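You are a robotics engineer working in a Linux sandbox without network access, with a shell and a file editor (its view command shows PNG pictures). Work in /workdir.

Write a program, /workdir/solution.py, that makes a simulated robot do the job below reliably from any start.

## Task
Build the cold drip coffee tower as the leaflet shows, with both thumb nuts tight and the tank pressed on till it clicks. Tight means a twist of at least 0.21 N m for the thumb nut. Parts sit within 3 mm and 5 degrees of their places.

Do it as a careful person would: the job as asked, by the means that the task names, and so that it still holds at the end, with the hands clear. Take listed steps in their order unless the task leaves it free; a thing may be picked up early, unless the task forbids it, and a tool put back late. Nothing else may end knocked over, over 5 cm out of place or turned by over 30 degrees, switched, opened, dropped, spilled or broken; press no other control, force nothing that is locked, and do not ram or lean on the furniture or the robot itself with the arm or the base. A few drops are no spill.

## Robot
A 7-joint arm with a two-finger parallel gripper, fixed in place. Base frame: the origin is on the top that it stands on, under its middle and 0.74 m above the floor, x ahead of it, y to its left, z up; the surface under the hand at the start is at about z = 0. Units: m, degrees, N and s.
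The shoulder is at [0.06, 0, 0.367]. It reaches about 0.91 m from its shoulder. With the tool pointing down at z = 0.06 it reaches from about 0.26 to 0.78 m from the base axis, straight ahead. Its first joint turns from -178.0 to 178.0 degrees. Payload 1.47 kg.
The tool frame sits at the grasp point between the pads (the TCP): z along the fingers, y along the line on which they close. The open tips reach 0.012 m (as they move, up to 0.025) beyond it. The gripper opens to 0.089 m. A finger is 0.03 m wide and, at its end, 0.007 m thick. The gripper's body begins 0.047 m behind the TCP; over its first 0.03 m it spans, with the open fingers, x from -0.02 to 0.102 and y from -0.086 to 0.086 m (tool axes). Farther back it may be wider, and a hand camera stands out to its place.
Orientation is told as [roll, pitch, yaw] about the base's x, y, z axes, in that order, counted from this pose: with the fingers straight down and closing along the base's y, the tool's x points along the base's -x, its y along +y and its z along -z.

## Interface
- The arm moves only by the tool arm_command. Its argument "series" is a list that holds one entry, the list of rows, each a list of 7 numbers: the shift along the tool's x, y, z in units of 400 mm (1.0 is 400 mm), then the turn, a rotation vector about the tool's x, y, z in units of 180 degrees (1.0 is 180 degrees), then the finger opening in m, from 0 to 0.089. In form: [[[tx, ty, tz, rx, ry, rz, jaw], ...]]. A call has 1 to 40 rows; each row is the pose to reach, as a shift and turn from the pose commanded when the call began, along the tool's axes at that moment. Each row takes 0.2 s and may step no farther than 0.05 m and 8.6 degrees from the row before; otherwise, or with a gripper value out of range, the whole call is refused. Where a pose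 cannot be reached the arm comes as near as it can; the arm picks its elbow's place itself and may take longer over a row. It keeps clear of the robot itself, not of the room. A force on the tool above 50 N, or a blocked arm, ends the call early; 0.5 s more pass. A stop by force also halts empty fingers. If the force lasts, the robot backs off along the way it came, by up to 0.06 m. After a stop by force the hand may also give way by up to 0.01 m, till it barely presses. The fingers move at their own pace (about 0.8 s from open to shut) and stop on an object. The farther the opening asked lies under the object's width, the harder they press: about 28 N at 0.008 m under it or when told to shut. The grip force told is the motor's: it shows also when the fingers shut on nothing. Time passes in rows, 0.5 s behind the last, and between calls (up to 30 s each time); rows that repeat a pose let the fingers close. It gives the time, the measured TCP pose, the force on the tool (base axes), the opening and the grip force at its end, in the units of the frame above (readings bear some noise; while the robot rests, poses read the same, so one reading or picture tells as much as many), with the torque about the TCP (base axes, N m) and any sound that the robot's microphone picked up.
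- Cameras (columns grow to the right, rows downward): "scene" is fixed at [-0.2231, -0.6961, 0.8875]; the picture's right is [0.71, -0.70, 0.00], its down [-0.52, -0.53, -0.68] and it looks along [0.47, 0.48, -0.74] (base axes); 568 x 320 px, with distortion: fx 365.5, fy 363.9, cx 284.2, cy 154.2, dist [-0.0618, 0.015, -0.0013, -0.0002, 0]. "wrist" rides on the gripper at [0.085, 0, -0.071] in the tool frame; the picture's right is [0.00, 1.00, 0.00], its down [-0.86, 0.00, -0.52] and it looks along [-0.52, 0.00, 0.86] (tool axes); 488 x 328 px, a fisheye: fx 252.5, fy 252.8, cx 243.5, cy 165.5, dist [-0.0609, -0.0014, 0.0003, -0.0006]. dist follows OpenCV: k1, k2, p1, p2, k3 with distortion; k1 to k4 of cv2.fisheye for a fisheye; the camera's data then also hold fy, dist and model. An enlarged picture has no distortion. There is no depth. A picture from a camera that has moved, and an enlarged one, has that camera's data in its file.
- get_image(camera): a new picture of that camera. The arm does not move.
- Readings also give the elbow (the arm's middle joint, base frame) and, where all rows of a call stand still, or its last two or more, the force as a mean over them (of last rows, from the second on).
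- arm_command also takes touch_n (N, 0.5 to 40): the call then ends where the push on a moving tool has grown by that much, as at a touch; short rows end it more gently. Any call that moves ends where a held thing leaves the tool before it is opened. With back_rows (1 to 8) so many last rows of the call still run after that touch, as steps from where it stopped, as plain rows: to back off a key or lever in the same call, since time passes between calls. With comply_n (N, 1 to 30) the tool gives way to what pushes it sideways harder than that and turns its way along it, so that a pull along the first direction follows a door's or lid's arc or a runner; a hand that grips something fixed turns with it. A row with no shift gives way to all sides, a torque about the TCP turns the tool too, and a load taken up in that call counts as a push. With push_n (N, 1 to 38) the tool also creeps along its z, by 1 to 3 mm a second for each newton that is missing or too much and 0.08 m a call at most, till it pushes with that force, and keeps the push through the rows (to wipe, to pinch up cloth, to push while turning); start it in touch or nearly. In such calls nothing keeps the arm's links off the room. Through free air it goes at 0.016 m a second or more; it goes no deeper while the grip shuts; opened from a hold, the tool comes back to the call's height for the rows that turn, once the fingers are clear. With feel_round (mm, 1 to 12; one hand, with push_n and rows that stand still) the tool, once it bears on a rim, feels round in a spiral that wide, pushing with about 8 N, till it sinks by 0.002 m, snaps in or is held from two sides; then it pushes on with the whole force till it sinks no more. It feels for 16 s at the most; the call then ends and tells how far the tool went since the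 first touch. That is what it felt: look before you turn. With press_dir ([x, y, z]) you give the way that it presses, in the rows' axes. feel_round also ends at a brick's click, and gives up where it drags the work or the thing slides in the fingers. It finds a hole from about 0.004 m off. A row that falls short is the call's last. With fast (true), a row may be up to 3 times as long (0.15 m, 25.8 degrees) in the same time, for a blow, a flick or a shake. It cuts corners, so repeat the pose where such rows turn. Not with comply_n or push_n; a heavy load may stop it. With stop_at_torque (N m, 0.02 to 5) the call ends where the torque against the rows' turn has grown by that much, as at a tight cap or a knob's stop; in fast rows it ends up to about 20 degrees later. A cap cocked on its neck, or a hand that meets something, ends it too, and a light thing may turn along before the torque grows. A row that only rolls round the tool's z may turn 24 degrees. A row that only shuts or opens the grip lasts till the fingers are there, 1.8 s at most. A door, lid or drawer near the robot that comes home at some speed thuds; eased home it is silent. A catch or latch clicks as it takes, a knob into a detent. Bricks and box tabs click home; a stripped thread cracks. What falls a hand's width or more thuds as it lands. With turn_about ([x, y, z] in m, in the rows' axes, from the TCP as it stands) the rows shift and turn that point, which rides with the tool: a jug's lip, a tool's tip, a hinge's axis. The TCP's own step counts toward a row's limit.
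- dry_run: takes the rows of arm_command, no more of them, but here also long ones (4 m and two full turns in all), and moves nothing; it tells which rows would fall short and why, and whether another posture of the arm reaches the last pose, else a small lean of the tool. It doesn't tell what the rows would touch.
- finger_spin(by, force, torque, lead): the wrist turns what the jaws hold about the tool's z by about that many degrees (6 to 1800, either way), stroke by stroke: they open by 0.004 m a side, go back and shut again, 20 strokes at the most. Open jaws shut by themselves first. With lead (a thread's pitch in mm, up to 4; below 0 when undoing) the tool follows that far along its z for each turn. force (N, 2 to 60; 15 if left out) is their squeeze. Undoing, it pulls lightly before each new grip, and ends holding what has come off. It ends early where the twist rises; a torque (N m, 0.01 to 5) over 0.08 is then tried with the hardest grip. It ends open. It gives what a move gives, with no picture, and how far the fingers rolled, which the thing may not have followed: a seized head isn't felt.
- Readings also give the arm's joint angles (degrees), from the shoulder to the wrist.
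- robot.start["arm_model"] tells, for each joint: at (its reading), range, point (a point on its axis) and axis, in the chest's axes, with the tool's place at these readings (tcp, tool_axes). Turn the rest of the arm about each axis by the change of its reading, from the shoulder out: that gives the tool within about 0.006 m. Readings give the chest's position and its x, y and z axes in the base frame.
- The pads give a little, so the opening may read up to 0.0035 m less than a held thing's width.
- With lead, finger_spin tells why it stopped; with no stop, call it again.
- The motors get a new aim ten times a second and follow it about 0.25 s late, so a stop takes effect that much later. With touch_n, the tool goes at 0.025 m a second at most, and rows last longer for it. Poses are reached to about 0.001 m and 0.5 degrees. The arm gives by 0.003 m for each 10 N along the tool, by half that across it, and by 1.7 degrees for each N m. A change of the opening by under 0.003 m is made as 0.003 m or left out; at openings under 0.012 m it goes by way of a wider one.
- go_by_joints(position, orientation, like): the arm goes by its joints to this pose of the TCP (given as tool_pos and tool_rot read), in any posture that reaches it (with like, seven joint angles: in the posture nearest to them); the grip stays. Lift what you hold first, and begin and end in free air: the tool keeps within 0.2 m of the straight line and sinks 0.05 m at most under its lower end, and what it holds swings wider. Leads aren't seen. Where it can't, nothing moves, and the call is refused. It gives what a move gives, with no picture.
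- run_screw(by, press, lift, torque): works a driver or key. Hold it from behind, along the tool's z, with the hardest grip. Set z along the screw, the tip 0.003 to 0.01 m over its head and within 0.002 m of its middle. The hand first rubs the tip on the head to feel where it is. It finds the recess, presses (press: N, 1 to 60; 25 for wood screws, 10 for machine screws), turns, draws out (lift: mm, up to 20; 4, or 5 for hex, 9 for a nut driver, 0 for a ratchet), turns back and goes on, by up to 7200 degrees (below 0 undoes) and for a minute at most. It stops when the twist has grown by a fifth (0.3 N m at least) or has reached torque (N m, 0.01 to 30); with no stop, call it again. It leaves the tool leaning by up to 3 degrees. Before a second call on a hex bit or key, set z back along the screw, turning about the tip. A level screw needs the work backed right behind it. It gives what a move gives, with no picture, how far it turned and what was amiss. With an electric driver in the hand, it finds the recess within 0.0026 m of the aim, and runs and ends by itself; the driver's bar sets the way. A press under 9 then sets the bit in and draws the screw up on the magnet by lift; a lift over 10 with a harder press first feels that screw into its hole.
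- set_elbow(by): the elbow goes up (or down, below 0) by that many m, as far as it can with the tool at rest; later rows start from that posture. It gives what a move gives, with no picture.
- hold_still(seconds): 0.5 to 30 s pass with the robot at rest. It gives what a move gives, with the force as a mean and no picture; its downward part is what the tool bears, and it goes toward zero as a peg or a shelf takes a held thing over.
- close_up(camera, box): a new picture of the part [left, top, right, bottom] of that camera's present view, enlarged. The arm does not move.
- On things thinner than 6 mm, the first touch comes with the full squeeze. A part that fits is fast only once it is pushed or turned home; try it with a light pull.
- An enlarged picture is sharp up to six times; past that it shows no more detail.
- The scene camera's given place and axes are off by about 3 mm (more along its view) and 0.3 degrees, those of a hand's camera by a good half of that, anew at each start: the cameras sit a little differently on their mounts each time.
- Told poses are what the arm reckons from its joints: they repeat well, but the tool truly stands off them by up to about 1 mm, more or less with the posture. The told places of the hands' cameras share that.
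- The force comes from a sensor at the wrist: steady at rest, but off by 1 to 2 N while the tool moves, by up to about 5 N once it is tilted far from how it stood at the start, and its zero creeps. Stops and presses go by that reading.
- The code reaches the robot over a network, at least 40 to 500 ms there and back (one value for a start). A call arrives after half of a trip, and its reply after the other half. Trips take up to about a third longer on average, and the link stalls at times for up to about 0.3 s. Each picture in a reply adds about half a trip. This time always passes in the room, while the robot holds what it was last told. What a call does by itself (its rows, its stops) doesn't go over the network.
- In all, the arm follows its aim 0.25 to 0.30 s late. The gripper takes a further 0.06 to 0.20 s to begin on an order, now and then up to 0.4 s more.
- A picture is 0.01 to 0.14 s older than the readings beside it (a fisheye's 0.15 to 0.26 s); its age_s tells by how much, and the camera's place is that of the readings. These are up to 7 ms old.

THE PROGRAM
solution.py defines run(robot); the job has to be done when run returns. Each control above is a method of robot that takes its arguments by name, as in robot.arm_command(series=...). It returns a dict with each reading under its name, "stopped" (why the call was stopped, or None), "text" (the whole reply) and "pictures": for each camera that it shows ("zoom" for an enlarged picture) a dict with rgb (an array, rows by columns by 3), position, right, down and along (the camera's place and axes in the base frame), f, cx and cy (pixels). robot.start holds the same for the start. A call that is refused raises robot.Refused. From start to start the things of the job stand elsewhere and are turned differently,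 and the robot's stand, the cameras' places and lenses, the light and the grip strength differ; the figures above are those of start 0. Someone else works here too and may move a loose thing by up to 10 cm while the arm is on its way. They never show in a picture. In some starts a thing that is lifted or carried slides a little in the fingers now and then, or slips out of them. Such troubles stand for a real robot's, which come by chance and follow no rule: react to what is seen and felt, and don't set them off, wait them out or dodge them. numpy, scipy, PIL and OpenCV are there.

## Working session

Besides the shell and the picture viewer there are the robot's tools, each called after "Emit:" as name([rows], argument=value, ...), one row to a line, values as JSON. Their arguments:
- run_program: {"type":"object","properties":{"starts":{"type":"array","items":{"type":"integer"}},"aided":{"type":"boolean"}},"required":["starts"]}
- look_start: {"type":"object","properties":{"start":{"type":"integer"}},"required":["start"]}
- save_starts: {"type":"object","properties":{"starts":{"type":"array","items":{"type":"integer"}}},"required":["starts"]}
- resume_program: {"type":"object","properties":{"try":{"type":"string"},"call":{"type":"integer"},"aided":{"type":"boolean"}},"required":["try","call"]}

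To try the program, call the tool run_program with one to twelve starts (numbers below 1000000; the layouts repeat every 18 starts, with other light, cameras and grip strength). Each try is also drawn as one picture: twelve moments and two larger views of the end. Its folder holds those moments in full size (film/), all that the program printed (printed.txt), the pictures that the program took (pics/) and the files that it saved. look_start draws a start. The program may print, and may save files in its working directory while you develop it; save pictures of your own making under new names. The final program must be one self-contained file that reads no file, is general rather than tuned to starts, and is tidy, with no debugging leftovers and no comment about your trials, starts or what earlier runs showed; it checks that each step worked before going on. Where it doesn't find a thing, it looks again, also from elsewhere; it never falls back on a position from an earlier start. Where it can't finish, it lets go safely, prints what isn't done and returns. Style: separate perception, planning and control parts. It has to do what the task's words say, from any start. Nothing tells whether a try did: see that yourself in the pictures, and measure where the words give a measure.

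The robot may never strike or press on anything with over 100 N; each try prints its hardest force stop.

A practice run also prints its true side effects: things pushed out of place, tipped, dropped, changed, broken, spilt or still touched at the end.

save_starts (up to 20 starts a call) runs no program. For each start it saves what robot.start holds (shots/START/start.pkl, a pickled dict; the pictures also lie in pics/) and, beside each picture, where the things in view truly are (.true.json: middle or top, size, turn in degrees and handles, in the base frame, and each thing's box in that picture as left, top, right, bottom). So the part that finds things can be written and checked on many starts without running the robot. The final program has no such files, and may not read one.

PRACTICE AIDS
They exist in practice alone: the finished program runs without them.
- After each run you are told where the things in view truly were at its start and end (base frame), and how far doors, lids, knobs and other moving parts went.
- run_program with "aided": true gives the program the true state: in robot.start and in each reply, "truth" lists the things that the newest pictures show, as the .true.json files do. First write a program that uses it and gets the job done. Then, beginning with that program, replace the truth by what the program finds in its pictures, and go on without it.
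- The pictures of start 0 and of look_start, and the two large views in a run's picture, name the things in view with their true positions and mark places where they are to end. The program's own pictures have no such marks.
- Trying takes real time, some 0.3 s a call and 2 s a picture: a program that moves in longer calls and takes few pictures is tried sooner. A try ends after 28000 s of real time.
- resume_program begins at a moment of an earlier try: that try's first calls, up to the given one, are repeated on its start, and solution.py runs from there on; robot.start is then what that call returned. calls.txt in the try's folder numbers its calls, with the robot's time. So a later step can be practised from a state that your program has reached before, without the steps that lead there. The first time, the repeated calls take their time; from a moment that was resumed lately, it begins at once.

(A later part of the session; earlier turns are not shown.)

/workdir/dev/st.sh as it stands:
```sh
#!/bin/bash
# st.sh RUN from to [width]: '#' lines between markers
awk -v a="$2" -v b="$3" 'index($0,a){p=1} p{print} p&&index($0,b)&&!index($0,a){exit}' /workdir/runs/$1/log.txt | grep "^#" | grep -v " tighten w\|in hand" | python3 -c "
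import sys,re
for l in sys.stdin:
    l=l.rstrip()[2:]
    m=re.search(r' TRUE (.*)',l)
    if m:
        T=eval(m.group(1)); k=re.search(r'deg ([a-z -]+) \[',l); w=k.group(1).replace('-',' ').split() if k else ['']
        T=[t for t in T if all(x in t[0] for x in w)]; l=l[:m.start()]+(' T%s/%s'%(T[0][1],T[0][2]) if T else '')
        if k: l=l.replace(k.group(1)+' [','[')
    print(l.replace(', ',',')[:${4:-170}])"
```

Emit:
run_program(starts=[162,163,164,165,168,171,172,173,174,176,177,179], aided=true)

```text
start 162: the program ran to its end; ended at 1921 s after 1096 calls; force stops 0; side effects: none; picture: runs/032_start162/film.png
truly, at the start (base frame, m): drip tower base middle [0.288, -0.136, 0.122], turned 6.0 degrees; long sleeve middle [0.433, 0.217, 0.063], turned -90.0 degrees; short sleeve middle [0.226, 0.234, 0.038], turned 131.0 degrees; rod collar middle [0.31, 0.28, 0.004], turned 12.0 degrees; long sleeve middle [0.433, 0.147, 0.063], turned -90.0 degrees; short sleeve middle [0.326, 0.072, 0.038], turned -84.0 degrees; rod collar middle [0.39, 0.209, 0.014], turned 26.0 degrees; wide hole shelf middle [0.174, 0.05, 0.025], turned -96.0 degrees; small hole shelf middle [0.261, 0.041, 0.025], turned -96.0 degrees; small carafe middle [0.261, -0.36, 0.037], turned 158.0 degrees; grounds cup middle [0.306, -0.65, 0.033], turned -175.0 degrees; stem filter middle [0.263, -0.515, 0.038], turned 104.0 degrees; drip valve middle [0.155, -0.29, 0.02], turned -180.0 degrees; tank lid middle [0.106, -0.38, 0.015], turned 102.0 degrees; thumb nut middle [0.523, 0.137, 0.008], turned -123.0 degrees; thumb nut middle [0.344, -0.026, 0.009], turned -122.0 degrees
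truly, at the end (base frame, m): drip tower base middle [0.288, -0.134, 0.122], turned 7.0 degrees; long sleeve middle [0.358, -0.125, 0.074], turned -155.0 degrees; short sleeve middle [0.358, -0.125, 0.174], turned 30.0 degrees; rod collar middle [0.218, -0.142, 0.226], turned -69.0 degrees; long sleeve middle [0.219, -0.142, 0.074], turned -135.0 degrees; short sleeve middle [0.218, -0.143, 0.174], turned -137.0 degrees; wide hole shelf middle [0.289, -0.134, 0.132], turned 7.0 degrees; small hole shelf middle [0.288, -0.134, 0.217], turned -173.0 degrees; small carafe middle [0.288, -0.134, 0.059], turned -164.0 degrees; grounds cup middle [0.289, -0.135, 0.142], turned -126.0 degrees; drip valve middle [0.289, -0.133, 0.222], turned -144.0 degrees; tank lid middle [0.289, -0.134, 0.321], turned 155.0 degrees; thumb nut middle [0.219, -0.143, 0.237], turned 170.0 degrees; thumb nut middle [0.357, -0.125, 0.237], turned 78.0 degrees; water tank middle [0.289, -0.133, 0.273], turned -82.0 degrees; shelf rest middle [0.218, 0.046, 0.01], turned -96.0 degrees
Trying again: the wide-hole shelf is not held so that it can be put in its place.
Trying again: the wide-hole shelf is not where it was.
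Trying again: the arm was stopped: stopped in row 1: the held thing left the tool; the commanded pose is now the measured one.
The tower is built.

start 163: the program ran to its end; ended at 1162 s after 852 calls; force stops 0; side effects: none; picture: runs/032_start163/film.png
truly, at the start (base frame, m): drip tower base middle [0.268, -0.253, 0.122], turned -88.0 degrees; long sleeve middle [0.418, 0.098, 0.063], turned -90.0 degrees; short sleeve middle [0.497, 0.067, 0.038], turned -150.0 degrees; rod collar middle [0.384, 0.19, 0.004], turned 113.0 degrees; long sleeve middle [0.417, 0.028, 0.063], turned -90.0 degrees; short sleeve middle [0.403, -0.016, 0.048], turned -65.0 degrees; wide hole shelf middle [0.183, 0.011, 0.025], turned -97.0 degrees; small hole shelf middle [0.27, 0.0, 0.025], turned -97.0 degrees; small carafe middle [0.033, -0.344, 0.037], turned 152.0 degrees; grounds cup middle [0.405, -0.412, 0.033], turned 94.0 degrees; stem filter middle [0.216, -0.513, 0.038], turned 172.0 degrees; drip valve middle [0.217, -0.619, 0.02], turned 151.0 degrees; tank lid middle [0.278, -0.716, 0.015], turned -158.0 degrees; thumb nut middle [0.418, -0.319, 0.008], turned -134.0 degrees; thumb nut middle [0.37, 0.102, 0.018], turned 132.0 degrees; water tank middle [0.331, -0.51, 0.028], turned -142.0 degrees
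truly, at the end (base frame, m): drip tower base middle [0.267, -0.254, 0.122], turned -87.0 degrees; long sleeve middle [0.271, -0.324, 0.074], turned 174.0 degrees; short sleeve middle [0.263, -0.184, 0.174], turned 131.0 degrees; rod collar middle [0.384, 0.19, 0.004], turned 113.0 degrees; long sleeve middle [0.263, -0.185, 0.074], turned -78.0 degrees; short sleeve middle [0.27, -0.324, 0.174], turned -108.0 degrees; rod collar middle [0.546, -0.075, 0.004], turned -88.0 degrees; wide hole shelf middle [0.267, -0.255, 0.132], turned 93.0 degrees; small hole shelf middle [0.235, -0.012, 0.025], turned -108.0 degrees; small carafe middle [0.267, -0.255, 0.059], turned -176.0 degrees; grounds cup middle [0.267, -0.256, 0.142], turned 82.0 degrees; stem filter middle [0.267, -0.257, 0.151], turned 180.0 degrees; drip valve middle [0.217, -0.619, 0.02], turned 151.0 degrees; tank lid middle [0.278, -0.716, 0.015], turned -158.0 degrees; thumb nut middle [0.418, -0.319, 0.008], turned -134.0 degrees; thumb nut middle [0.37, 0.102, 0.018], turned 131.0 degrees
Trying again: the long sleeve does not go onto its seat.
Trying again: the arm was stopped: stopped in row 3: the held thing left the tool; the commanded pose is now the measured one.
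Trying again: the hand cannot get at the small-hole shelf.
Trying again: the hand cannot get at the small-hole shelf.
Trying again: the hand cannot get at the small-hole shelf.
Trying again: the hand cannot get at the small-hole shelf.
Trying again: the hand cannot get at the small-hole shelf.
Trying again: the hand cannot get at the small-hole shelf.
Trying again: the hand cannot get at the small-hole shelf.
Trying again: the hand cannot get at the small-hole shelf.
Trying again: the hand cannot get at the small-hole shelf.
Trying again: the hand cannot get at the small-hole shelf.
Trying again: the hand cannot get at the small-hole shelf.
Trying again: the hand cannot get at the small-hole shelf.
Trying again: the hand cannot get at the small-hole shelf.
Trying again: the hand cannot get at the small-hole shelf.
Trying again: the hand cannot get at the small-hole shelf.
Trying again: the hand cannot get at the small-hole shelf.
Trying again: the hand cannot get at the small-hole shelf.
Trying again: the hand cannot get at the small-hole shelf.
Trying again: the hand cannot get at the small-hole shelf.
Trying again: the hand cannot get at the small-hole shelf.
Trying again: the hand cannot get at the small-hole shelf.
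Trying again: the hand cannot get at the small-hole shelf.
Stopped: the small-hole shelf could not be built in. Not built in: small-hole shelf, collar, collar, thumb nut, thumb nut, drip valve, tank, lid.

start 164: the program ran to its end; ended at 1915 s after 1139 calls; force stops 0; side effects: none; picture: runs/032_start164/film.png
truly, at the start (base frame, m): drip tower base middle [0.276, -0.115, 0.122], turned -128.0 degrees; long sleeve middle [0.672, 0.059, 0.063], turned -135.0 degrees; short sleeve middle [0.601, 0.059, 0.048], turned 78.0 degrees; rod collar middle [0.559, 0.125, 0.004], turned -97.0 degrees; long sleeve middle [0.622, 0.01, 0.063], turned -135.0 degrees; short sleeve middle [0.589, -0.123, 0.01], turned -136.0 degrees; rod collar middle [0.496, 0.268, 0.004], turned -65.0 degrees; wide hole shelf middle [0.332, 0.139, 0.025], turned -115.0 degrees; small hole shelf middle [0.412, 0.102, 0.025], turned -115.0 degrees; small carafe middle [0.15, -0.502, 0.037], turned 49.0 degrees; grounds cup middle [0.395, -0.182, 0.033], turned 84.0 degrees; drip valve middle [0.059, -0.269, 0.02], turned 91.0 degrees; tank lid middle [0.083, -0.36, 0.015], turned 75.0 degrees; thumb nut middle [0.718, -0.085, 0.008], turned -27.0 degrees; thumb nut middle [0.654, 0.167, 0.008], turned 171.0 degrees; water tank middle [0.181, -0.278, 0.028], turned 43.0 degrees
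truly, at the end (base frame, m): drip tower base middle [0.276, -0.115, 0.122], turned -128.0 degrees; long sleeve middle [0.319, -0.059, 0.074], turned -61.0 degrees; short sleeve middle [0.232, -0.169, 0.174], turned -3.0 degrees; rod collar middle [0.233, -0.17, 0.226], turned -147.0 degrees; long sleeve middle [0.232, -0.17, 0.074], turned -106.0 degrees; short sleeve middle [0.319, -0.06, 0.174], turned 29.0 degrees; rod collar middle [0.319, -0.06, 0.226], turned -106.0 degrees; wide hole shelf middle [0.276, -0.115, 0.132], turned -128.0 degrees; small hole shelf middle [0.276, -0.114, 0.217], turned -129.0 degrees; small carafe middle [0.276, -0.114, 0.059], turned 146.0 degrees; grounds cup middle [0.277, -0.114, 0.142], turned 121.0 degrees; drip valve middle [0.277, -0.115, 0.222], turned 172.0 degrees; tank lid middle [0.278, -0.114, 0.321], turned 142.0 degrees; thumb nut middle [0.232, -0.169, 0.237], turned -113.0 degrees; thumb nut middle [0.319, -0.06, 0.237], turned 82.0 degrees; water tank middle [0.277, -0.115, 0.273], turned -8.0 degrees
Trying again: the short sleeve stands aside from where it was expected.
Trying again: the collar is not where it was.
Trying again: the collar is not on its seat.
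The tower is built.

start 165: the program ran to its end; ended at 1927 s after 1172 calls; force stops 0; side effects: none; picture: runs/032_start165/film.png
truly, at the start (base frame, m): drip tower base middle [0.298, -0.111, 0.122], turned -84.0 degrees; long sleeve middle [0.433, 0.317, 0.063], turned -90.0 degrees; short sleeve middle [0.455, 0.062, 0.038], turned -85.0 degrees; rod collar middle [0.514, 0.179, 0.004], turned 65.0 degrees; long sleeve middle [0.433, 0.247, 0.063], turned -90.0 degrees; rod collar middle [0.31, 0.211, 0.004], turned 65.0 degrees; wide hole shelf middle [0.158, 0.182, 0.025], turned -92.0 degrees; small hole shelf middle [0.246, 0.178, 0.025], turned -92.0 degrees; small carafe middle [0.176, -0.195, 0.037], turned 19.0 degrees; grounds cup middle [0.007, -0.384, 0.033], turned -12.0 degrees; stem filter middle [0.082, -0.297, 0.038], turned -139.0 degrees; drip valve middle [0.42, -0.108, 0.02], turned -25.0 degrees; tank lid middle [0.381, -0.375, 0.015], turned 138.0 degrees; thumb nut middle [0.404, 0.023, 0.008], turned -85.0 degrees; water tank middle [0.288, -0.321, 0.028], turned 83.0 degrees; leaflet middle [0.584, -0.108, 0.133], turned -90.0 degrees
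truly, at the end (base frame, m): drip tower base middle [0.298, -0.111, 0.122], turned -84.0 degrees; long sleeve middle [0.291, -0.042, 0.074], turned -129.0 degrees; short sleeve middle [0.305, -0.182, 0.174], turned -121.0 degrees; rod collar middle [0.305, -0.182, 0.226], turned 11.0 degrees; long sleeve middle [0.305, -0.182, 0.074], turned -90.0 degrees; short sleeve middle [0.291, -0.042, 0.174], turned -16.0 degrees; rod collar middle [0.291, -0.042, 0.226], turned 56.0 degrees; wide hole shelf middle [0.298, -0.112, 0.132], turned 95.0 degrees; small hole shelf middle [0.298, -0.112, 0.217], turned 95.0 degrees; small carafe middle [0.297, -0.112, 0.059], turned 23.0 degrees; grounds cup middle [0.297, -0.113, 0.142], turned 38.0 degrees; stem filter middle [0.296, -0.113, 0.151], turned -89.0 degrees; drip valve middle [0.298, -0.113, 0.222], turned -2.0 degrees; tank lid middle [0.298, -0.114, 0.321], turned 159.0 degrees; thumb nut middle [0.305, -0.181, 0.237], turned -105.0 degrees; thumb nut middle [0.291, -0.042, 0.237], turned -73.0 degrees
Trying again: the carafe has slid in the fingers.
Trying again: the wide-hole shelf is not held so that it can be put in its place.
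Trying again: the wide-hole shelf is not where it was.
Trying again: the arm was stopped: stopped in row 1: the held thing left the tool; the commanded pose is now the measured one.
Trying again: the thumb nut is not where it was.
The tower is built.

start 168: the program ran to its end; ended at 1843 s after 1054 calls; force stops 0; side effects: none; picture: runs/032_start168/film.png
truly, at the start (base frame, m): drip tower base middle [0.258, -0.278, 0.122], turned -89.0 degrees; long sleeve middle [0.426, 0.107, 0.063], turned -89.0 degrees; short sleeve middle [0.375, 0.057, 0.048], turned -152.0 degrees; rod collar middle [0.3, 0.132, 0.004], turned 32.0 degrees; long sleeve middle [0.428, 0.037, 0.063], turned -89.0 degrees; short sleeve middle [0.518, -0.004, 0.038], turned 14.0 degrees; rod collar middle [0.392, -0.239, 0.004], turned 71.0 degrees; wide hole shelf middle [0.194, -0.009, 0.025], turned -96.0 degrees; small hole shelf middle [0.282, -0.019, 0.025], turned -96.0 degrees; small carafe middle [0.316, -0.488, 0.037], turned -36.0 degrees; grounds cup middle [0.194, -0.46, 0.033], turned 148.0 degrees; stem filter middle [0.396, -0.632, 0.038], turned 37.0 degrees; drip valve middle [0.116, -0.379, 0.02], turned -175.0 degrees; tank lid middle [0.206, -0.648, 0.015], turned 119.0 degrees; thumb nut middle [0.37, -0.176, 0.008], turned -169.0 degrees; thumb nut middle [0.361, 0.177, 0.008], turned 112.0 degrees
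truly, at the end (base frame, m): drip tower base middle [0.258, -0.277, 0.122], turned -88.0 degrees; short sleeve middle [0.261, -0.346, 0.174], turned 160.0 degrees; long sleeve middle [0.261, -0.347, 0.074], turned -132.0 degrees; wide hole shelf middle [0.259, -0.277, 0.132], turned -88.0 degrees; small hole shelf middle [0.259, -0.277, 0.217], turned 92.0 degrees; small carafe middle [0.259, -0.276, 0.059], turned -49.0 degrees; grounds cup middle [0.258, -0.276, 0.142], turned 166.0 degrees; drip valve middle [0.259, -0.277, 0.222], turned -159.0 degrees; tank lid middle [0.26, -0.278, 0.321], turned 136.0 degrees; thumb nut middle [0.26, -0.347, 0.237], turned 133.0 degrees; thumb nut middle [0.256, -0.207, 0.237], turned 19.0 degrees; water tank middle [0.259, -0.277, 0.273], turned -118.0 degrees; leaflet middle [0.584, -0.308, 0.133], turned -90.0 degrees
Trying again: the collar is not on its seat.
The tower is built.

start 171: the program ran to its end; ended at 2260 s after 1039 calls; force stops 0; side effects: none; picture: runs/032_start171/film.png
truly, at the start (base frame, m): drip tower base middle [0.257, -0.187, 0.122], turned 132.0 degrees; long sleeve middle [0.633, 0.01, 0.063], turned -132.0 degrees; short sleeve middle [0.403, -0.136, 0.038], turned -8.0 degrees; rod collar middle [0.634, 0.086, 0.004], turned 118.0 degrees; long sleeve middle [0.586, -0.042, 0.063], turned -132.0 degrees; short sleeve middle [0.782, 0.019, 0.038], turned 171.0 degrees; rod collar middle [0.628, -0.143, 0.004], turned -96.0 degrees; wide hole shelf middle [0.32, 0.164, 0.025], turned -168.0 degrees; small hole shelf middle [0.338, 0.078, 0.025], turned -168.0 degrees; small carafe middle [0.095, -0.262, 0.037], turned -79.0 degrees; grounds cup middle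 [0.021, -0.521, 0.033], turned -77.0 degrees; stem filter middle [0.108, -0.458, 0.038], turned 67.0 degrees; drip valve middle [0.354, -0.086, 0.02], turned -175.0 degrees; tank lid middle [-0.121, -0.24, 0.015], turned 55.0 degrees; thumb nut middle [0.592, 0.206, 0.008], turned 163.0 degrees; thumb nut middle [0.42, -0.198, 0.008], turned -167.0 degrees
truly, at the end (base frame, m): drip tower base middle [0.255, -0.187, 0.122], turned 132.0 degrees; long sleeve middle [0.209, -0.135, 0.074], turned 63.0 degrees; short sleeve middle [0.209, -0.135, 0.174], turned -146.0 degrees; wide hole shelf middle [0.256, -0.188, 0.132], turned 132.0 degrees; small hole shelf middle [0.255, -0.187, 0.217], turned 132.0 degrees; small carafe middle [0.254, -0.187, 0.059], turned -67.0 degrees; grounds cup middle [0.255, -0.187, 0.142], turned -5.0 degrees; drip valve middle [0.255, -0.187, 0.222], turned 156.0 degrees; tank lid middle [0.256, -0.186, 0.321], turned 125.0 degrees; thumb nut middle [0.209, -0.135, 0.237], turned 83.0 degrees; thumb nut middle [0.302, -0.239, 0.237], turned 113.0 degrees; water tank middle [0.255, -0.187, 0.273], turned -74.0 degrees; leaflet middle [0.478, -0.348, 0.133], turned -135.0 degrees
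Trying again: the tank is not where it was.
The tower is built.

start 172: the program ran to its end; ended at 1803 s after 1100 calls; force stops 0; side effects: none; picture: runs/032_start172/film.png
truly, at the start (base frame, m): drip tower base middle [0.242, 0.223, 0.122], turned -78.0 degrees; long sleeve middle [0.433, 0.617, 0.063], turned -90.0 degrees; short sleeve middle [0.354, 0.547, 0.048], turned -139.0 degrees; rod collar middle [0.323, 0.439, 0.004], turned -25.0 degrees; long sleeve middle [0.433, 0.547, 0.063], turned -90.0 degrees; short sleeve middle [0.496, 0.469, 0.038], turned -57.0 degrees; rod collar middle [0.37, 0.326, 0.004], turned 79.0 degrees; wide hole shelf middle [0.147, 0.501, 0.025], turned -112.0 degrees; small hole shelf middle [0.229, 0.468, 0.025], turned -112.0 degrees; small carafe middle [0.379, 0.017, 0.037], turned -156.0 degrees; grounds cup middle [0.34, -0.176, 0.033], turned -131.0 degrees; stem filter middle [0.258, 0.016, 0.038], turned -82.0 degrees; drip valve middle [0.394, 0.093, 0.02], turned 113.0 degrees; tank lid middle [0.135, -0.158, 0.015], turned -42.0 degrees; thumb nut middle [0.486, 0.694, 0.008], turned -85.0 degrees; thumb nut middle [0.535, 0.519, 0.008], turned -90.0 degrees
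truly, at the end (base frame, m): drip tower base middle [0.239, 0.223, 0.122], turned -77.0 degrees; long sleeve middle [0.222, 0.291, 0.074], turned 42.0 degrees; short sleeve middle [0.223, 0.292, 0.174], turned -113.0 degrees; long sleeve middle [0.255, 0.156, 0.074], turned -54.0 degrees; short sleeve middle [0.254, 0.155, 0.174], turned -101.0 degrees; rod collar middle [0.254, 0.155, 0.226], turned 46.0 degrees; wide hole shelf middle [0.239, 0.224, 0.132], turned 103.0 degrees; small hole shelf middle [0.239, 0.224, 0.217], turned -77.0 degrees; small carafe middle [0.239, 0.224, 0.059], turned -112.0 degrees; grounds cup middle [0.238, 0.224, 0.142], turned -28.0 degrees; drip valve middle [0.239, 0.224, 0.222], turned 157.0 degrees; tank lid middle [0.239, 0.225, 0.321], turned 91.0 degrees; thumb nut middle [0.223, 0.291, 0.237], turned -111.0 degrees; thumb nut middle [0.255, 0.155, 0.237], turned -140.0 degrees; water tank middle [0.239, 0.224, 0.273], turned -32.0 degrees
The tower is built.

start 173: the program ran to its end; ended at 1944 s after 1054 calls; force stops 0; side effects: none; picture: runs/032_start173/film.png
truly, at the start (base frame, m): drip tower base middle [0.14, -0.231, 0.122], turned 138.0 degrees; long sleeve middle [0.601, -0.011, 0.063], turned -135.0 degrees; short sleeve middle [0.324, -0.112, 0.038], turned -26.0 degrees; rod collar middle [0.64, -0.17, 0.004], turned -167.0 degrees; long sleeve middle [0.552, -0.061, 0.063], turned -135.0 degrees; short sleeve middle [0.542, 0.12, 0.038], turned 90.0 degrees; rod collar middle [0.483, 0.131, 0.004], turned 48.0 degrees; wide hole shelf middle [0.327, 0.118, 0.025], turned -163.0 degrees; small hole shelf middle [0.352, 0.034, 0.025], turned -163.0 degrees; small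 carafe middle [0.15, -0.607, 0.037], turned 70.0 degrees; grounds cup middle [-0.124, -0.525, 0.033], turned 38.0 degrees; stem filter middle [-0.017, -0.361, 0.038], turned -56.0 degrees; drip valve middle [0.098, -0.405, 0.02], turned 138.0 degrees; tank lid middle [0.0, -0.537, 0.015], turned 121.0 degrees; thumb nut middle [0.559, -0.149, 0.008], turned -73.0 degrees; thumb nut middle [0.491, -0.134, 0.018], turned 87.0 degrees
truly, at the end (base frame, m): drip tower base middle [0.141, -0.231, 0.122], turned 138.0 degrees; long sleeve middle [0.09, -0.185, 0.074], turned -161.0 degrees; short sleeve middle [0.194, -0.278, 0.174], turned -82.0 degrees; rod collar middle [0.194, -0.277, 0.226], turned 116.0 degrees; long sleeve middle [0.194, -0.277, 0.074], turned -108.0 degrees; short sleeve middle [0.09, -0.184, 0.174], turned -35.0 degrees; rod collar middle [0.09, -0.184, 0.226], turned -24.0 degrees; wide hole shelf middle [0.142, -0.231, 0.132], turned -42.0 degrees; small hole shelf middle [0.142, -0.231, 0.217], turned 138.0 degrees; small carafe middle [0.142, -0.232, 0.059], turned 163.0 degrees; grounds cup middle [0.142, -0.231, 0.142], turned 86.0 degrees; drip valve middle [0.143, -0.231, 0.222], turned 157.0 degrees; tank lid middle [0.143, -0.232, 0.321], turned 140.0 degrees; thumb nut middle [0.089, -0.184, 0.237], turned -145.0 degrees; thumb nut middle [0.194, -0.277, 0.237], turned -32.0 degrees; water tank middle [0.143, -0.231, 0.273], turned -146.0 degrees
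Trying again: the wide-hole shelf is not where it was.
The tower is built.

start 174: the program ran to its end; ended at 5016 s after 2867 calls; force stops 0; side effects: none; picture: runs/032_start174/film.png
truly, at the start (base frame, m): drip tower base middle [0.315, -0.185, 0.122], turned -92.0 degrees; long sleeve middle [0.42, 0.205, 0.063], turned -87.0 degrees; short sleeve middle [0.405, -0.08, 0.038], turned -121.0 degrees; rod collar middle [0.218, 0.258, 0.004], turned 24.0 degrees; long sleeve middle [0.424, 0.135, 0.063], turned -87.0 degrees; short sleeve middle [0.446, -0.254, 0.038], turned -28.0 degrees; rod collar middle [0.641, 0.069, 0.004], turned -85.0 degrees; wide hole shelf middle [0.171, 0.061, 0.025], turned -75.0 degrees; small hole shelf middle [0.256, 0.083, 0.025], turned -75.0 degrees; small carafe middle [0.395, -0.522, 0.037], turned -83.0 degrees; grounds cup middle [0.009, -0.279, 0.033], turned 122.0 degrees; stem filter middle [0.199, -0.333, 0.038], turned -171.0 degrees; drip valve middle [0.19, -0.605, 0.02], turned -171.0 degrees; tank lid middle [0.394, -0.632, 0.015], turned 108.0 degrees; thumb nut middle [0.396, 0.274, 0.008], turned -160.0 degrees; thumb nut middle [0.493, 0.194, 0.008], turned -127.0 degrees
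truly, at the end (base frame, m): drip tower base middle [0.315, -0.185, 0.122], turned -92.0 degrees; long sleeve middle [0.317, -0.115, 0.074], turned -113.0 degrees; short sleeve middle [0.405, -0.08, 0.038], turned -121.0 degrees; rod collar middle [0.218, 0.258, 0.004], turned 24.0 degrees; long sleeve middle [0.313, -0.255, 0.074], turned -103.0 degrees; short sleeve middle [0.446, -0.254, 0.038], turned -28.0 degrees; rod collar middle [0.641, 0.069, 0.004], turned -85.0 degrees; wide hole shelf middle [0.315, -0.186, 0.132], turned -92.0 degrees; small hole shelf middle [0.256, 0.083, 0.025], turned -75.0 degrees; small carafe middle [0.314, -0.186, 0.059], turned -85.0 degrees; grounds cup middle [0.314, -0.186, 0.142], turned 164.0 degrees; stem filter middle [0.229, -0.285, 0.011], turned 143.0 degrees; drip valve middle [0.19, -0.605, 0.02], turned -171.0 degrees; tank lid middle [0.394, -0.632, 0.015], turned 108.0 degrees; thumb nut middle [0.396, 0.274, 0.008], turned -160.0 degrees; thumb nut middle [0.493, 0.194, 0.008], turned -127.0 degrees
Trying again: the arm was stopped: stopped in row 1: the held thing left the tool; the commanded pose is now the measured one.
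Trying again: the stem filter is not to be found.
Trying again: the stem filter is not to be found.
Trying again: the stem filter is not to be found.
Trying again: the stem filter is not to be found.
Trying again: the stem filter is not to be found.
Trying again: the stem filter is not to be found.
Trying again: the stem filter is not to be found.
Trying again: the stem filter is not to be found.
Trying again: the stem filter is not to be found.
Trying again: the stem filter is not to be found.
Trying again: the stem filter is not to be found.
Trying again: the stem filter is not to be found.
Trying again: the stem filter is not to be found.
Trying again: the stem filter is not to be found.
Trying again: the stem filter is not to be found.
Trying again: the stem filter is not to be found.
Trying again: the stem filter is not to be found.
Trying again: the stem filter is not to be found.
Trying again: the stem filter is not to be found.
Trying again: the stem filter is not to be found.
Trying again: the stem filter is not to be found.
Trying again: the stem filter is not to be found.
Trying again: the stem filter is not to be found.
Stopped: the stem filter could not be built in. Not built in: stem filter, short sleeve, short sleeve, small-hole shelf, collar, collar, thumb nut, thumb nut, drip valve, tank, lid.

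start 176: the program ran to its end; ended at 1942 s after 1168 calls; force stops 0; side effects: none; picture: runs/032_start176/film.png
truly, at the start (base frame, m): drip tower base middle [0.215, -0.161, 0.122], turned -130.0 degrees; long sleeve middle [0.604, 0.014, 0.063], turned -141.0 degrees; short sleeve middle [0.686, -0.098, 0.038], turned -159.0 degrees; rod collar middle [0.626, 0.177, 0.004], turned 111.0 degrees; long sleeve middle [0.549, -0.03, 0.063], turned -141.0 degrees; short sleeve middle [0.598, -0.16, 0.038], turned -47.0 degrees; rod collar middle [0.438, 0.199, 0.004], turned -110.0 degrees; wide hole shelf middle [0.304, 0.115, 0.025], turned -164.0 degrees; small hole shelf middle [0.327, 0.03, 0.025], turned -164.0 degrees; small carafe middle [0.111, -0.457, 0.037], turned -139.0 degrees; grounds cup middle [-0.151, -0.27, 0.033], turned 120.0 degrees; stem filter middle [-0.061, -0.362, 0.038], turned -34.0 degrees; drip valve middle [0.207, -0.318, 0.02], turned -100.0 degrees; tank lid middle [-0.07, -0.551, 0.015], turned 50.0 degrees; thumb nut middle [0.346, -0.232, 0.008], turned -140.0 degrees; thumb nut middle [0.368, -0.165, 0.008], turned -144.0 degrees
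truly, at the end (base frame, m): drip tower base middle [0.212, -0.16, 0.122], turned -130.0 degrees; long sleeve middle [0.257, -0.107, 0.074], turned -76.0 degrees; short sleeve middle [0.257, -0.107, 0.174], turned -155.0 degrees; rod collar middle [0.258, -0.107, 0.226], turned -122.0 degrees; long sleeve middle [0.167, -0.214, 0.074], turned -103.0 degrees; short sleeve middle [0.167, -0.214, 0.174], turned -105.0 degrees; rod collar middle [0.167, -0.213, 0.226], turned -127.0 degrees; wide hole shelf middle [0.212, -0.161, 0.132], turned 50.0 degrees; small hole shelf middle [0.212, -0.161, 0.217], turned 50.0 degrees; small carafe middle [0.211, -0.161, 0.059], turned -149.0 degrees; grounds cup middle [0.212, -0.161, 0.142], turned -114.0 degrees; drip valve middle [0.212, -0.161, 0.222], turned -110.0 degrees; tank lid middle [0.212, -0.162, 0.321], turned 113.0 degrees; thumb nut middle [0.167, -0.214, 0.237], turned 166.0 degrees; thumb nut middle [0.257, -0.106, 0.237], turned -111.0 degrees; water tank middle [0.212, -0.161, 0.273], turned -24.0 degrees
Trying again: the grounds cup has slid in the fingers.
Trying again: the grounds cup has slid in the fingers.
Trying again: the arm was stopped: the held thing left the tool; the commanded pose is now the measured one.
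The tower is built.

start 177: the program ran to its end; ended at 1756 s after 1068 calls; force stops 0; side effects: none; picture: runs/032_start177/film.png
truly, at the start (base frame, m): drip tower base middle [0.278, -0.089, 0.122], turned -99.0 degrees; long sleeve middle [0.433, 0.317, 0.063], turned -90.0 degrees; short sleeve middle [0.444, 0.066, 0.038], turned 96.0 degrees; rod collar middle [0.233, 0.377, 0.004], turned -32.0 degrees; long sleeve middle [0.433, 0.247, 0.063], turned -90.0 degrees; short sleeve middle [0.214, 0.328, 0.038], turned -22.0 degrees; rod collar middle [0.424, -0.104, 0.004], turned -129.0 degrees; wide hole shelf middle [0.18, 0.141, 0.025], turned -84.0 degrees; small hole shelf middle [0.268, 0.151, 0.025], turned -84.0 degrees; small carafe middle [0.428, -0.427, 0.037], turned -74.0 degrees; grounds cup middle [0.133, -0.486, 0.033], turned -93.0 degrees; stem filter middle [0.139, -0.272, 0.038], turned 56.0 degrees; drip valve middle [0.309, -0.384, 0.02], turned -104.0 degrees; tank lid middle [0.224, -0.425, 0.015], turned -140.0 degrees; thumb nut middle [0.356, 0.064, 0.008], turned -165.0 degrees; thumb nut middle [0.365, 0.253, 0.018], turned 170.0 degrees
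truly, at the end (base frame, m): drip tower base middle [0.275, -0.089, 0.122], turned -100.0 degrees; long sleeve middle [0.287, -0.019, 0.074], turned -115.0 degrees; short sleeve middle [0.263, -0.157, 0.174], turned 12.0 degrees; rod collar middle [0.288, -0.019, 0.226], turned -117.0 degrees; long sleeve middle [0.263, -0.158, 0.074], turned -77.0 degrees; short sleeve middle [0.287, -0.019, 0.174], turned -106.0 degrees; rod collar middle [0.263, -0.157, 0.226], turned -154.0 degrees; wide hole shelf middle [0.276, -0.089, 0.132], turned 80.0 degrees; small hole shelf middle [0.275, -0.088, 0.217], turned 80.0 degrees; small carafe middle [0.275, -0.088, 0.059], turned -98.0 degrees; grounds cup middle [0.276, -0.088, 0.142], turned -72.0 degrees; drip valve middle [0.276, -0.089, 0.222], turned -84.0 degrees; tank lid middle [0.277, -0.089, 0.321], turned -90.0 degrees; thumb nut middle [0.263, -0.158, 0.237], turned 29.0 degrees; thumb nut middle [0.287, -0.02, 0.237], turned 82.0 degrees; water tank middle [0.276, -0.089, 0.273], turned -40.0 degrees
The tower is built.

start 179: the program ran to its end; ended at 2069 s after 1036 calls; force stops 0; side effects: none; picture: runs/032_start179/film.png
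truly, at the start (base frame, m): drip tower base middle [0.175, -0.183, 0.122], turned -104.0 degrees; long sleeve middle [0.566, -0.047, 0.063], turned -135.0 degrees; short sleeve middle [0.347, -0.072, 0.038], turned -161.0 degrees; rod collar middle [0.425, 0.157, 0.004], turned -32.0 degrees; long sleeve middle [0.516, -0.096, 0.063], turned -135.0 degrees; short sleeve middle [0.481, -0.214, 0.038], turned -12.0 degrees; rod collar middle [0.65, -0.147, 0.004], turned -156.0 degrees; wide hole shelf middle [0.28, 0.089, 0.025], turned -142.0 degrees; small hole shelf middle [0.334, 0.02, 0.025], turned -142.0 degrees; small carafe middle [0.246, -0.351, 0.037], turned -57.0 degrees; grounds cup middle [-0.083, -0.382, 0.033], turned -170.0 degrees; stem filter middle [0.03, -0.605, 0.038], turned -123.0 degrees; drip valve middle [0.057, -0.357, 0.02], turned -157.0 degrees; tank lid middle [0.033, -0.496, 0.015], turned 39.0 degrees; thumb nut middle [0.377, -0.156, 0.018], turned 116.0 degrees; thumb nut middle [0.306, -0.297, 0.008], turned 177.0 degrees
truly, at the end (base frame, m): drip tower base middle [0.176, -0.183, 0.122], turned -102.0 degrees; long sleeve middle [0.192, -0.115, 0.074], turned -129.0 degrees; short sleeve middle [0.192, -0.114, 0.174], turned 143.0 degrees; rod collar middle [0.192, -0.115, 0.226], turned -80.0 degrees; long sleeve middle [0.161, -0.252, 0.074], turned -125.0 degrees; short sleeve middle [0.162, -0.252, 0.174], turned -57.0 degrees; rod collar middle [0.162, -0.252, 0.226], turned 132.0 degrees; wide hole shelf middle [0.177, -0.183, 0.132], turned 78.0 degrees; small hole shelf middle [0.177, -0.184, 0.217], turned 78.0 degrees; small carafe middle [0.178, -0.183, 0.059], turned -129.0 degrees; grounds cup middle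 [0.178, -0.183, 0.142], turned -167.0 degrees; stem filter middle [0.178, -0.183, 0.151], turned -105.0 degrees; drip valve middle [0.177, -0.184, 0.222], turned -125.0 degrees; tank lid middle [0.177, -0.185, 0.321], turned 72.0 degrees; thumb nut middle [0.191, -0.115, 0.237], turned 121.0 degrees; thumb nut middle [0.162, -0.251, 0.237], turned 149.0 degrees
The tower is built.
```

```bash
cd /workdir; dev/st.sh 032_start163 "=== STEP 8" "=== STEP 9" 190 | head -22; echo; dev/st.sh 032_start174 "=== STEP 5" "=== STEP 6" 190 | grep -v "_fit_\|tipped" | head -26
```

```text
=== STEP 8 small-hole shelf call 537
move 0.1s small-hole shelf [269.5,-1.4,25.0] t0.0 y82.4 hold 0 room 60.0 spot None
d191 _sight w1.26 ev0.81 len0.90 d [1.2,0.8,-0.0] 0.1deg [270.7,-0.6,25.0] t0.0 y-97.5  T[0.27,0.0,0.025]/0
d192 _sight w1.32 ev0.89 len0.84 d [0.9,0.7,-0.3] 0.3deg [270.4,-0.8,24.7] t0.0 y-97.3  T[0.27,0.0,0.025]/0
d193 _gripped w1.29 ev0.91 len0.75 d [-0.3,0.3,0.0] 0.2deg [270.7,-0.6,25.0] t0.0 y-97.5  T[0.271,-0.001,0.025]/0
d194 _fit_slid w1.28 ev0.90 len0.75 d [-0.0,0.0,-0.1] 0.6deg [270.7,-0.5,24.9] t0.6 y-97.5  T[0.271,-0.001,0.025]/0
RECOVER Trouble the arm was stopped: stopped in row 3: the held thing left the tool; the commanded pose is now the measured one
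guess 0.2s 1 False small-hole shelf [178.9,16.6,25.0] t0.0 y74.2 d195
d196 identify 1.1s [179.0,17.0,25.0] small-hole shelf [179.1,15.3,25.4] t0.0 y74.3 ev0.00
move 0.7s small-hole shelf [179.1,15.3,25.0] t0.0 y74.3 hold F0/20 room 60.0 spot None
DRAG [ 0.0626 -0.0312  0.    ]
d197 _sight w1.25 ev0.90 len0.91 d [0.3,1.1,-0.7] 0.2deg [179.4,16.4,24.3] t0.0 y74.4  T[0.18,0.017,0.025]/180
d198 _sight w1.20 ev0.87 len0.90 d [0.5,1.2,-0.6] 0.1deg [179.6,16.5,24.4] t0.0 y74.4  T[0.18,0.017,0.025]/180
guess 0.4s 1 False small-hole shelf [235.4,-12.9,24.9] t0.0 y71.8 d199
d200 identify 1.1s [235.0,-13.0,25.0] small-hole shelf [234.4,-12.5,25.0] t0.0 y72.1 ev0.00
!! move Trouble the hand cannot get at the small-hole shelf
RECOVER Astray the hand cannot get at the small-hole shelf
guess 0.3s 1 False small-hole shelf [235.5,-13.1,24.9] t0.0 y71.9 d201
d202 identify 0.9s [236.0,-13.0,25.0] small-hole shelf [234.2,-12.2,24.7] t0.0 y72.1 ev0.00
!! move Trouble the hand cannot get at the small-hole shelf
RECOVER Astray the hand cannot get at the small-hole shelf
guess 0.3s 1 False small-hole shelf [235.1,-12.3,25.0] t0.0 y71.7 d203

=== STEP 5 stem filter call 369
move 0.1s stem filter [198.1,-333.6,38.0] t0.0 y-0.0 hold 0 room 60.0 spot None
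d114 _sight w1.41 ev0.96 len0.35 d [0.3,0.1,-0.9] 0.0deg [198.4,-333.5,37.1] t0.0 y105.0  T[0.199,-0.333,0.038]/0
d115 _sight w1.40 ev0.95 len0.35 d [0.5,0.0,-0.8] 0.0deg [198.7,-333.6,37.2] t0.0 y105.0  T[0.199,-0.333,0.038]/0
d116 _gripped w1.31 ev0.91 len0.33 d [0.3,-0.6,-0.0] 0.0deg [199.0,-334.2,38.0] t0.0 y105.0  T[0.199,-0.333,0.038]/0
RECOVER Trouble the arm was stopped: stopped in row 1: the held thing left the tool; the commanded pose is now the measured one
guess 1.5s 2 False tank [271.2,-426.9,27.7] t90.0 y71.1 d119
d120 identify 1.6s [271.0,-427.0,28.0] tank [269.9,-428.3,27.7] t90.0 y71.8 ev0.00
guess 0.3s 1 False  d121
guess 1.0s 1 True stem filter [229.9,-284.9,11.3] t97.0 y56.6 d122
d123 identify 1.4s [230.0,-285.0,11.0]
guess 0.4s 3 False something [272.0,-105.5,27.0] t0.0 y0.0; something [358.1,-177.9,27.0] t0.0 y0.0; something [352.6,-275.9,26.9] t0.0 y0.0
d124 identify 1.3s [353.0,-276.0,27.0]
d125 identify 2.8s [358.0,-178.0,27.0]
d126 identify 0.9s [272.0,-105.0,27.0]
guess 0.5s 1 False  d127
guess 0.5s 1 False  d128
guess 1.5s 1 True stem filter [-65.8,403.8,11.4] t97.0 y15.9 d129
d130 identify 0.7s [-66.0,404.0,11.0]
guess 0.7s 3 False something [356.1,-276.9,27.0] t0.0 y0.0; something [443.8,-15.3,14.9] t0.0 y0.0; something [356.4,-19.9,14.9] t0.0 y-0.0
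d131 identify 1.5s [356.0,-277.0,27.0] short sleeve [328.3,-276.9,15.6] t98.3 y-3.4 ev0.00
d132 identify 0.6s [356.0,-20.0,15.0]
d133 identify 0.6s [444.0,-15.0,15.0]
guess 0.6s 1 False  d134
guess 0.6s 1 False  d135
guess 1.6s 1 True  d136Traceback (most recent call last):
  File "<string>", line 10, in <module>
    print(l.replace(', ',',')[:190])
    ~~~~~^^^^^^^^^^^^^^^^^^^^^^^^^^^
BrokenPipeError: [Errno 32] Broken pipe
```

```bash
cd /workdir && sed -n 36,200p src/35_detect.py
```

```text
@lru_cache(maxsize=None)
def templates(kind, tilt):
    """For each turn of a part at that tilt: its pose, and kernels that weigh a material inside against outside."""
    found = []
    period = 360 if kind.round and not kind.reversible else 180
    for yaw in [0] if kind.round and tilt % 180 == 0 else range(0, period, 20 if kind.round else 10):
        thing = Thing(kind, pose(axes=turn(Z, yaw)) @ kind.resting(tilt))
        solids = [s.grown(0, 0.003) for s in thing.solids if s.material]
        half = CELL * (4.5 + np.abs(thing.skin(0.05)[:, :2]).max() // CELL)
        grid = ground_grid((-half, -half), (half, half), CELL) + (CELL / 2, CELL / 2, 0)
        kernels = {}
        for level, material in itertools.product(LAYERS, sorted({s.material for s in solids})):
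            inside = np.min([s.distance(grid + Z * level) for s in solids if s.material == material], axis=0) < 0
            outside = np.abs(ndimage.distance_transform_edt(~inside) - 2.4) < 1.05
            if inside.sum() > 4:
                kernels[material, level] = np.float32(inside / inside.sum() - 0.7 * outside / outside.sum())
        found.append((thing.at, kernels))
    return found


class Finder:
    """Finds things within radius of a point on the table, from pictures of the wrist camera."""

    def __init__(self, world, views, around, radius, ruled_out=()):
        self.views = [copy(view) for view in views]
        corners = world.table.skin(2.0)
        self.grid = ground_grid(np.maximum(around - radius - 0.1, corners.min(0)),
                                np.minimum(around + radius + 0.1, corners.max(0)), CELL).astype(float)
        self.region = np.linalg.norm((self.grid - around)[..., :2], axis=2) < radius
        self.region &= world.table.grown(-0.01, 1).distance(self.grid) < 0
        for spot in ruled_out:
            self.region &= np.linalg.norm((self.grid - spot)[..., :2], axis=2) > 0.02
        self.grid[..., 2] = world.ground(self.grid)
        self.layers, self.screens = {}, []
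        for view in self.views:
            view.free = view.open_pixels()
        self._hide(world.screens())

    def _hide(self, solids):
        self.screens += solids
        for view in self.views:
            view.paint(view.free, [s.grown(0.001, 0.001) for s in solids], 0)

    def _layer(self, material, level):
        """How much the views, taken together, show that material at that level over the ground."""
        if level not in self.layers:
            points, total = self.grid + Z * level, 0
            for view in self.views:
                weights = 1 / ((points - view.eye) ** 2).sum(-1).astype(np.float32) ** 2
                pixels = view.project(points).astype(np.float32)
                images = [image * view.free for image in view.materials.values()] + [view.free]
                total += np.array([cv2.remap(image, pixels, None, cv2.INTER_LINEAR) for image in images]) * weights
            self.layers[level] = dict(zip(self.views[0].materials, total[:-1] / (total[-1] + 0.5)))
        return self.layers[level][material]

    def _unclaimed(self, thing):
        return min(s.distance(thing.middle) for s in self.screens) > 0.006

    def _seeds(self, kind, tilt, count):
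        """The most likely poses of a part of that kind at that tilt, roughly."""
        turns = templates(kind, tilt)
        scores = np.array([np.mean([cv2.filter2D(self._layer(*key), -1, kernel, borderType=cv2.BORDER_CONSTANT)
                                    for key, kernel in kernels.items()], axis=0) for _, kernels in turns])
        best = scores.max(0) * self.region
        cells = np.argwhere((best == ndimage.maximum_filter(best, 9)) & (best > 0.08))
        seeds = (Thing(kind, shifted(turns[scores[:, i, j].argmax()][0], self.grid[i, j]))
                 for i, j in sorted(cells, key=lambda cell: -best[tuple(cell)]))
        return list(itertools.islice(filter(self._unclaimed, seeds), count))

    def views_of(self, thing, count=4):
        """The nearest views that show thing."""
        points = thing.skin(0.03)
        shown = [view for view in self.views if view.inside(points).mean() > 0.3]
        return sorted(shown, key=lambda view: np.linalg.norm(view.eye - thing.middle))[:count]

    def _candidates(self, kind, tilts, count):
        """Seeds moved to where their colours end at their outlines, each with how well they do."""
        slack = (0.005, 0.005, 0.0003, 0, 0, 8)
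        found = [fit(seed, self.views_of(seed), slack, (0.012, 0.005), colour_response, self.screens)
                 for tilt in tilts for seed in self._seeds(kind, tilt, count)]
        return [(thing, score) for thing, score in found if score > 0.2]

    def _gain(self, thing):
        """The area in square cm that the thing would explain, less the area that speaks against it."""
        solids, gains = [s for s in thing.solids if s.material], []
        for view in self.views_of(thing):
            cover = np.zeros(view.rgb.shape[:2], np.float32)
            view.paint(cover, solids, 1)
            like = np.max([view.materials[s.material] for s in solids], axis=0)
            pixel = 100 * np.linalg.norm(view.eye - thing.middle) / view.focal[0]
            gains.append(((like - 0.4) * cover * view.free).sum() * pixel ** 2)
        return np.mean(gains) if gains else 0.0

    def _choose(self, kinds, pool, worth):
        """Takes the worthiest things from the pool, one for each of the kinds at most."""
        kinds, chosen = list(kinds), []
        while True:
            pool = [entry for entry in pool if entry[0].kind in kinds and self._unclaimed(entry[0])]
            worths = [worth(*entry) for entry in pool]
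            if max(worths, default=0) <= 0:
                return chosen
            chosen.append(pool.pop(int(np.argmax(worths)))[0])
            kinds.remove(chosen[-1].kind)
            self._hide(chosen[-1].solids)

    def guess(self, kinds, toppled=False):
        """Where things of these kinds seem to be, by their colours.

        Unless they may have toppled, only parts that roll are looked for on their sides."""
        pool = []
        for kind in dict.fromkeys(kinds if self.views else []):
            tilts = kind.stances if toppled else [0, 90] if kind.rolls else [0]
            pool += self._candidates(kind, tilts, 3 + 2 * kinds.count(kind))
        return self._choose(kinds, pool, lambda thing, score: self._gain(thing) * score ** 2
                            * (1.3 if thing.tilt < 5 else 1) - 0.03)

    def _propped(self, thing):
        """Poses that look much like that of thing, but lean on something."""
        kind, sight = thing.kind, thing.middle - self.views[0].eye
        if kind.rolls:
            leans = [pose(axes=turn(Z, bearing(thing.at[:3, 2]))) @ kind.resting(tilt) for tilt in (62, 73, 82, 98, 107, 118)]
        elif kind.round:
            leans = [pose(axes=turn(Z, yaw)) @ kind.resting(tilt) for tilt in (18, 45) for yaw in range(0, 360, 45)]
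        else:
            leans = [pose(Z * level, thing.at[:3, :3] @ turn(Y, pitch) @ turn(X, roll))
                     for level in (0.006, 0.016) for pitch in (0, 5, -5, 10, -10) for roll in (0, 15, -15)]
        for seed in (Thing(kind, at) for at in leans):
            middle = thing.middle + sight * (seed.middle[2] - thing.middle[2]) / sight[2]
            yield Thing(kind, shifted(seed.at, middle - seed.middle))

    def identify(self, kinds, guess):
        """The things of these kinds whose edges the views, being enlarged pictures of the guess, bear out."""
        def refined(thing, slack):
            thing = fit(thing, self.views, slack, (0.004, 0.0015), screens=self.screens)[0]
            return thing, evidence(thing, self.views, self.screens)[0]

        def worth(thing, _):
            share, length = evidence(thing, self.views, self.screens)
            if hidden(thing.middle + unit(thing.middle - eye) * 0.05, eye, self.screens[known:]):
                return 0
            if min(share, share + 0.5 * colour_share(thing, self.views, self.screens) - 0.35) < convincing(thing.kind):
                return 0
            return (share - 0.4) * length * (1.1 if thing.tilt < 5 else 1) - 0.035

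        eye, known = self.views[0].eye, len(self.screens)
        seen, _ = local_fit(guess, self.views, SHIFTED, self.screens)
        pool = [(seen, 0)] if seen else []
        for kind in dict.fromkeys(kinds):
            matches = self._candidates(kind, kind.stances, 2)
            pool += [refined(thing, (0.002, 0.002, 0.0005, 0, 0, 3)) for thing, score in matches if score > 0.28]
            likeliest, score = max(matches, key=lambda match: match[1], default=(None, 0))
            may_lean = score > (0.6 if kind.round else 0.4) and (likeliest.tilt > 45 if kind.rolls else kind.height < 0.031)
            if may_lean and not any(share > convincing(kind) + 0.17 for _, share in pool):
                slack = (0.003, 0.003, 0.001, 8, 8, 8) if kind.round else TIPPED
                pool += [refined(seed, slack) for seed in self._propped(likeliest)]
        return self._choose(kinds, pool, worth)
```

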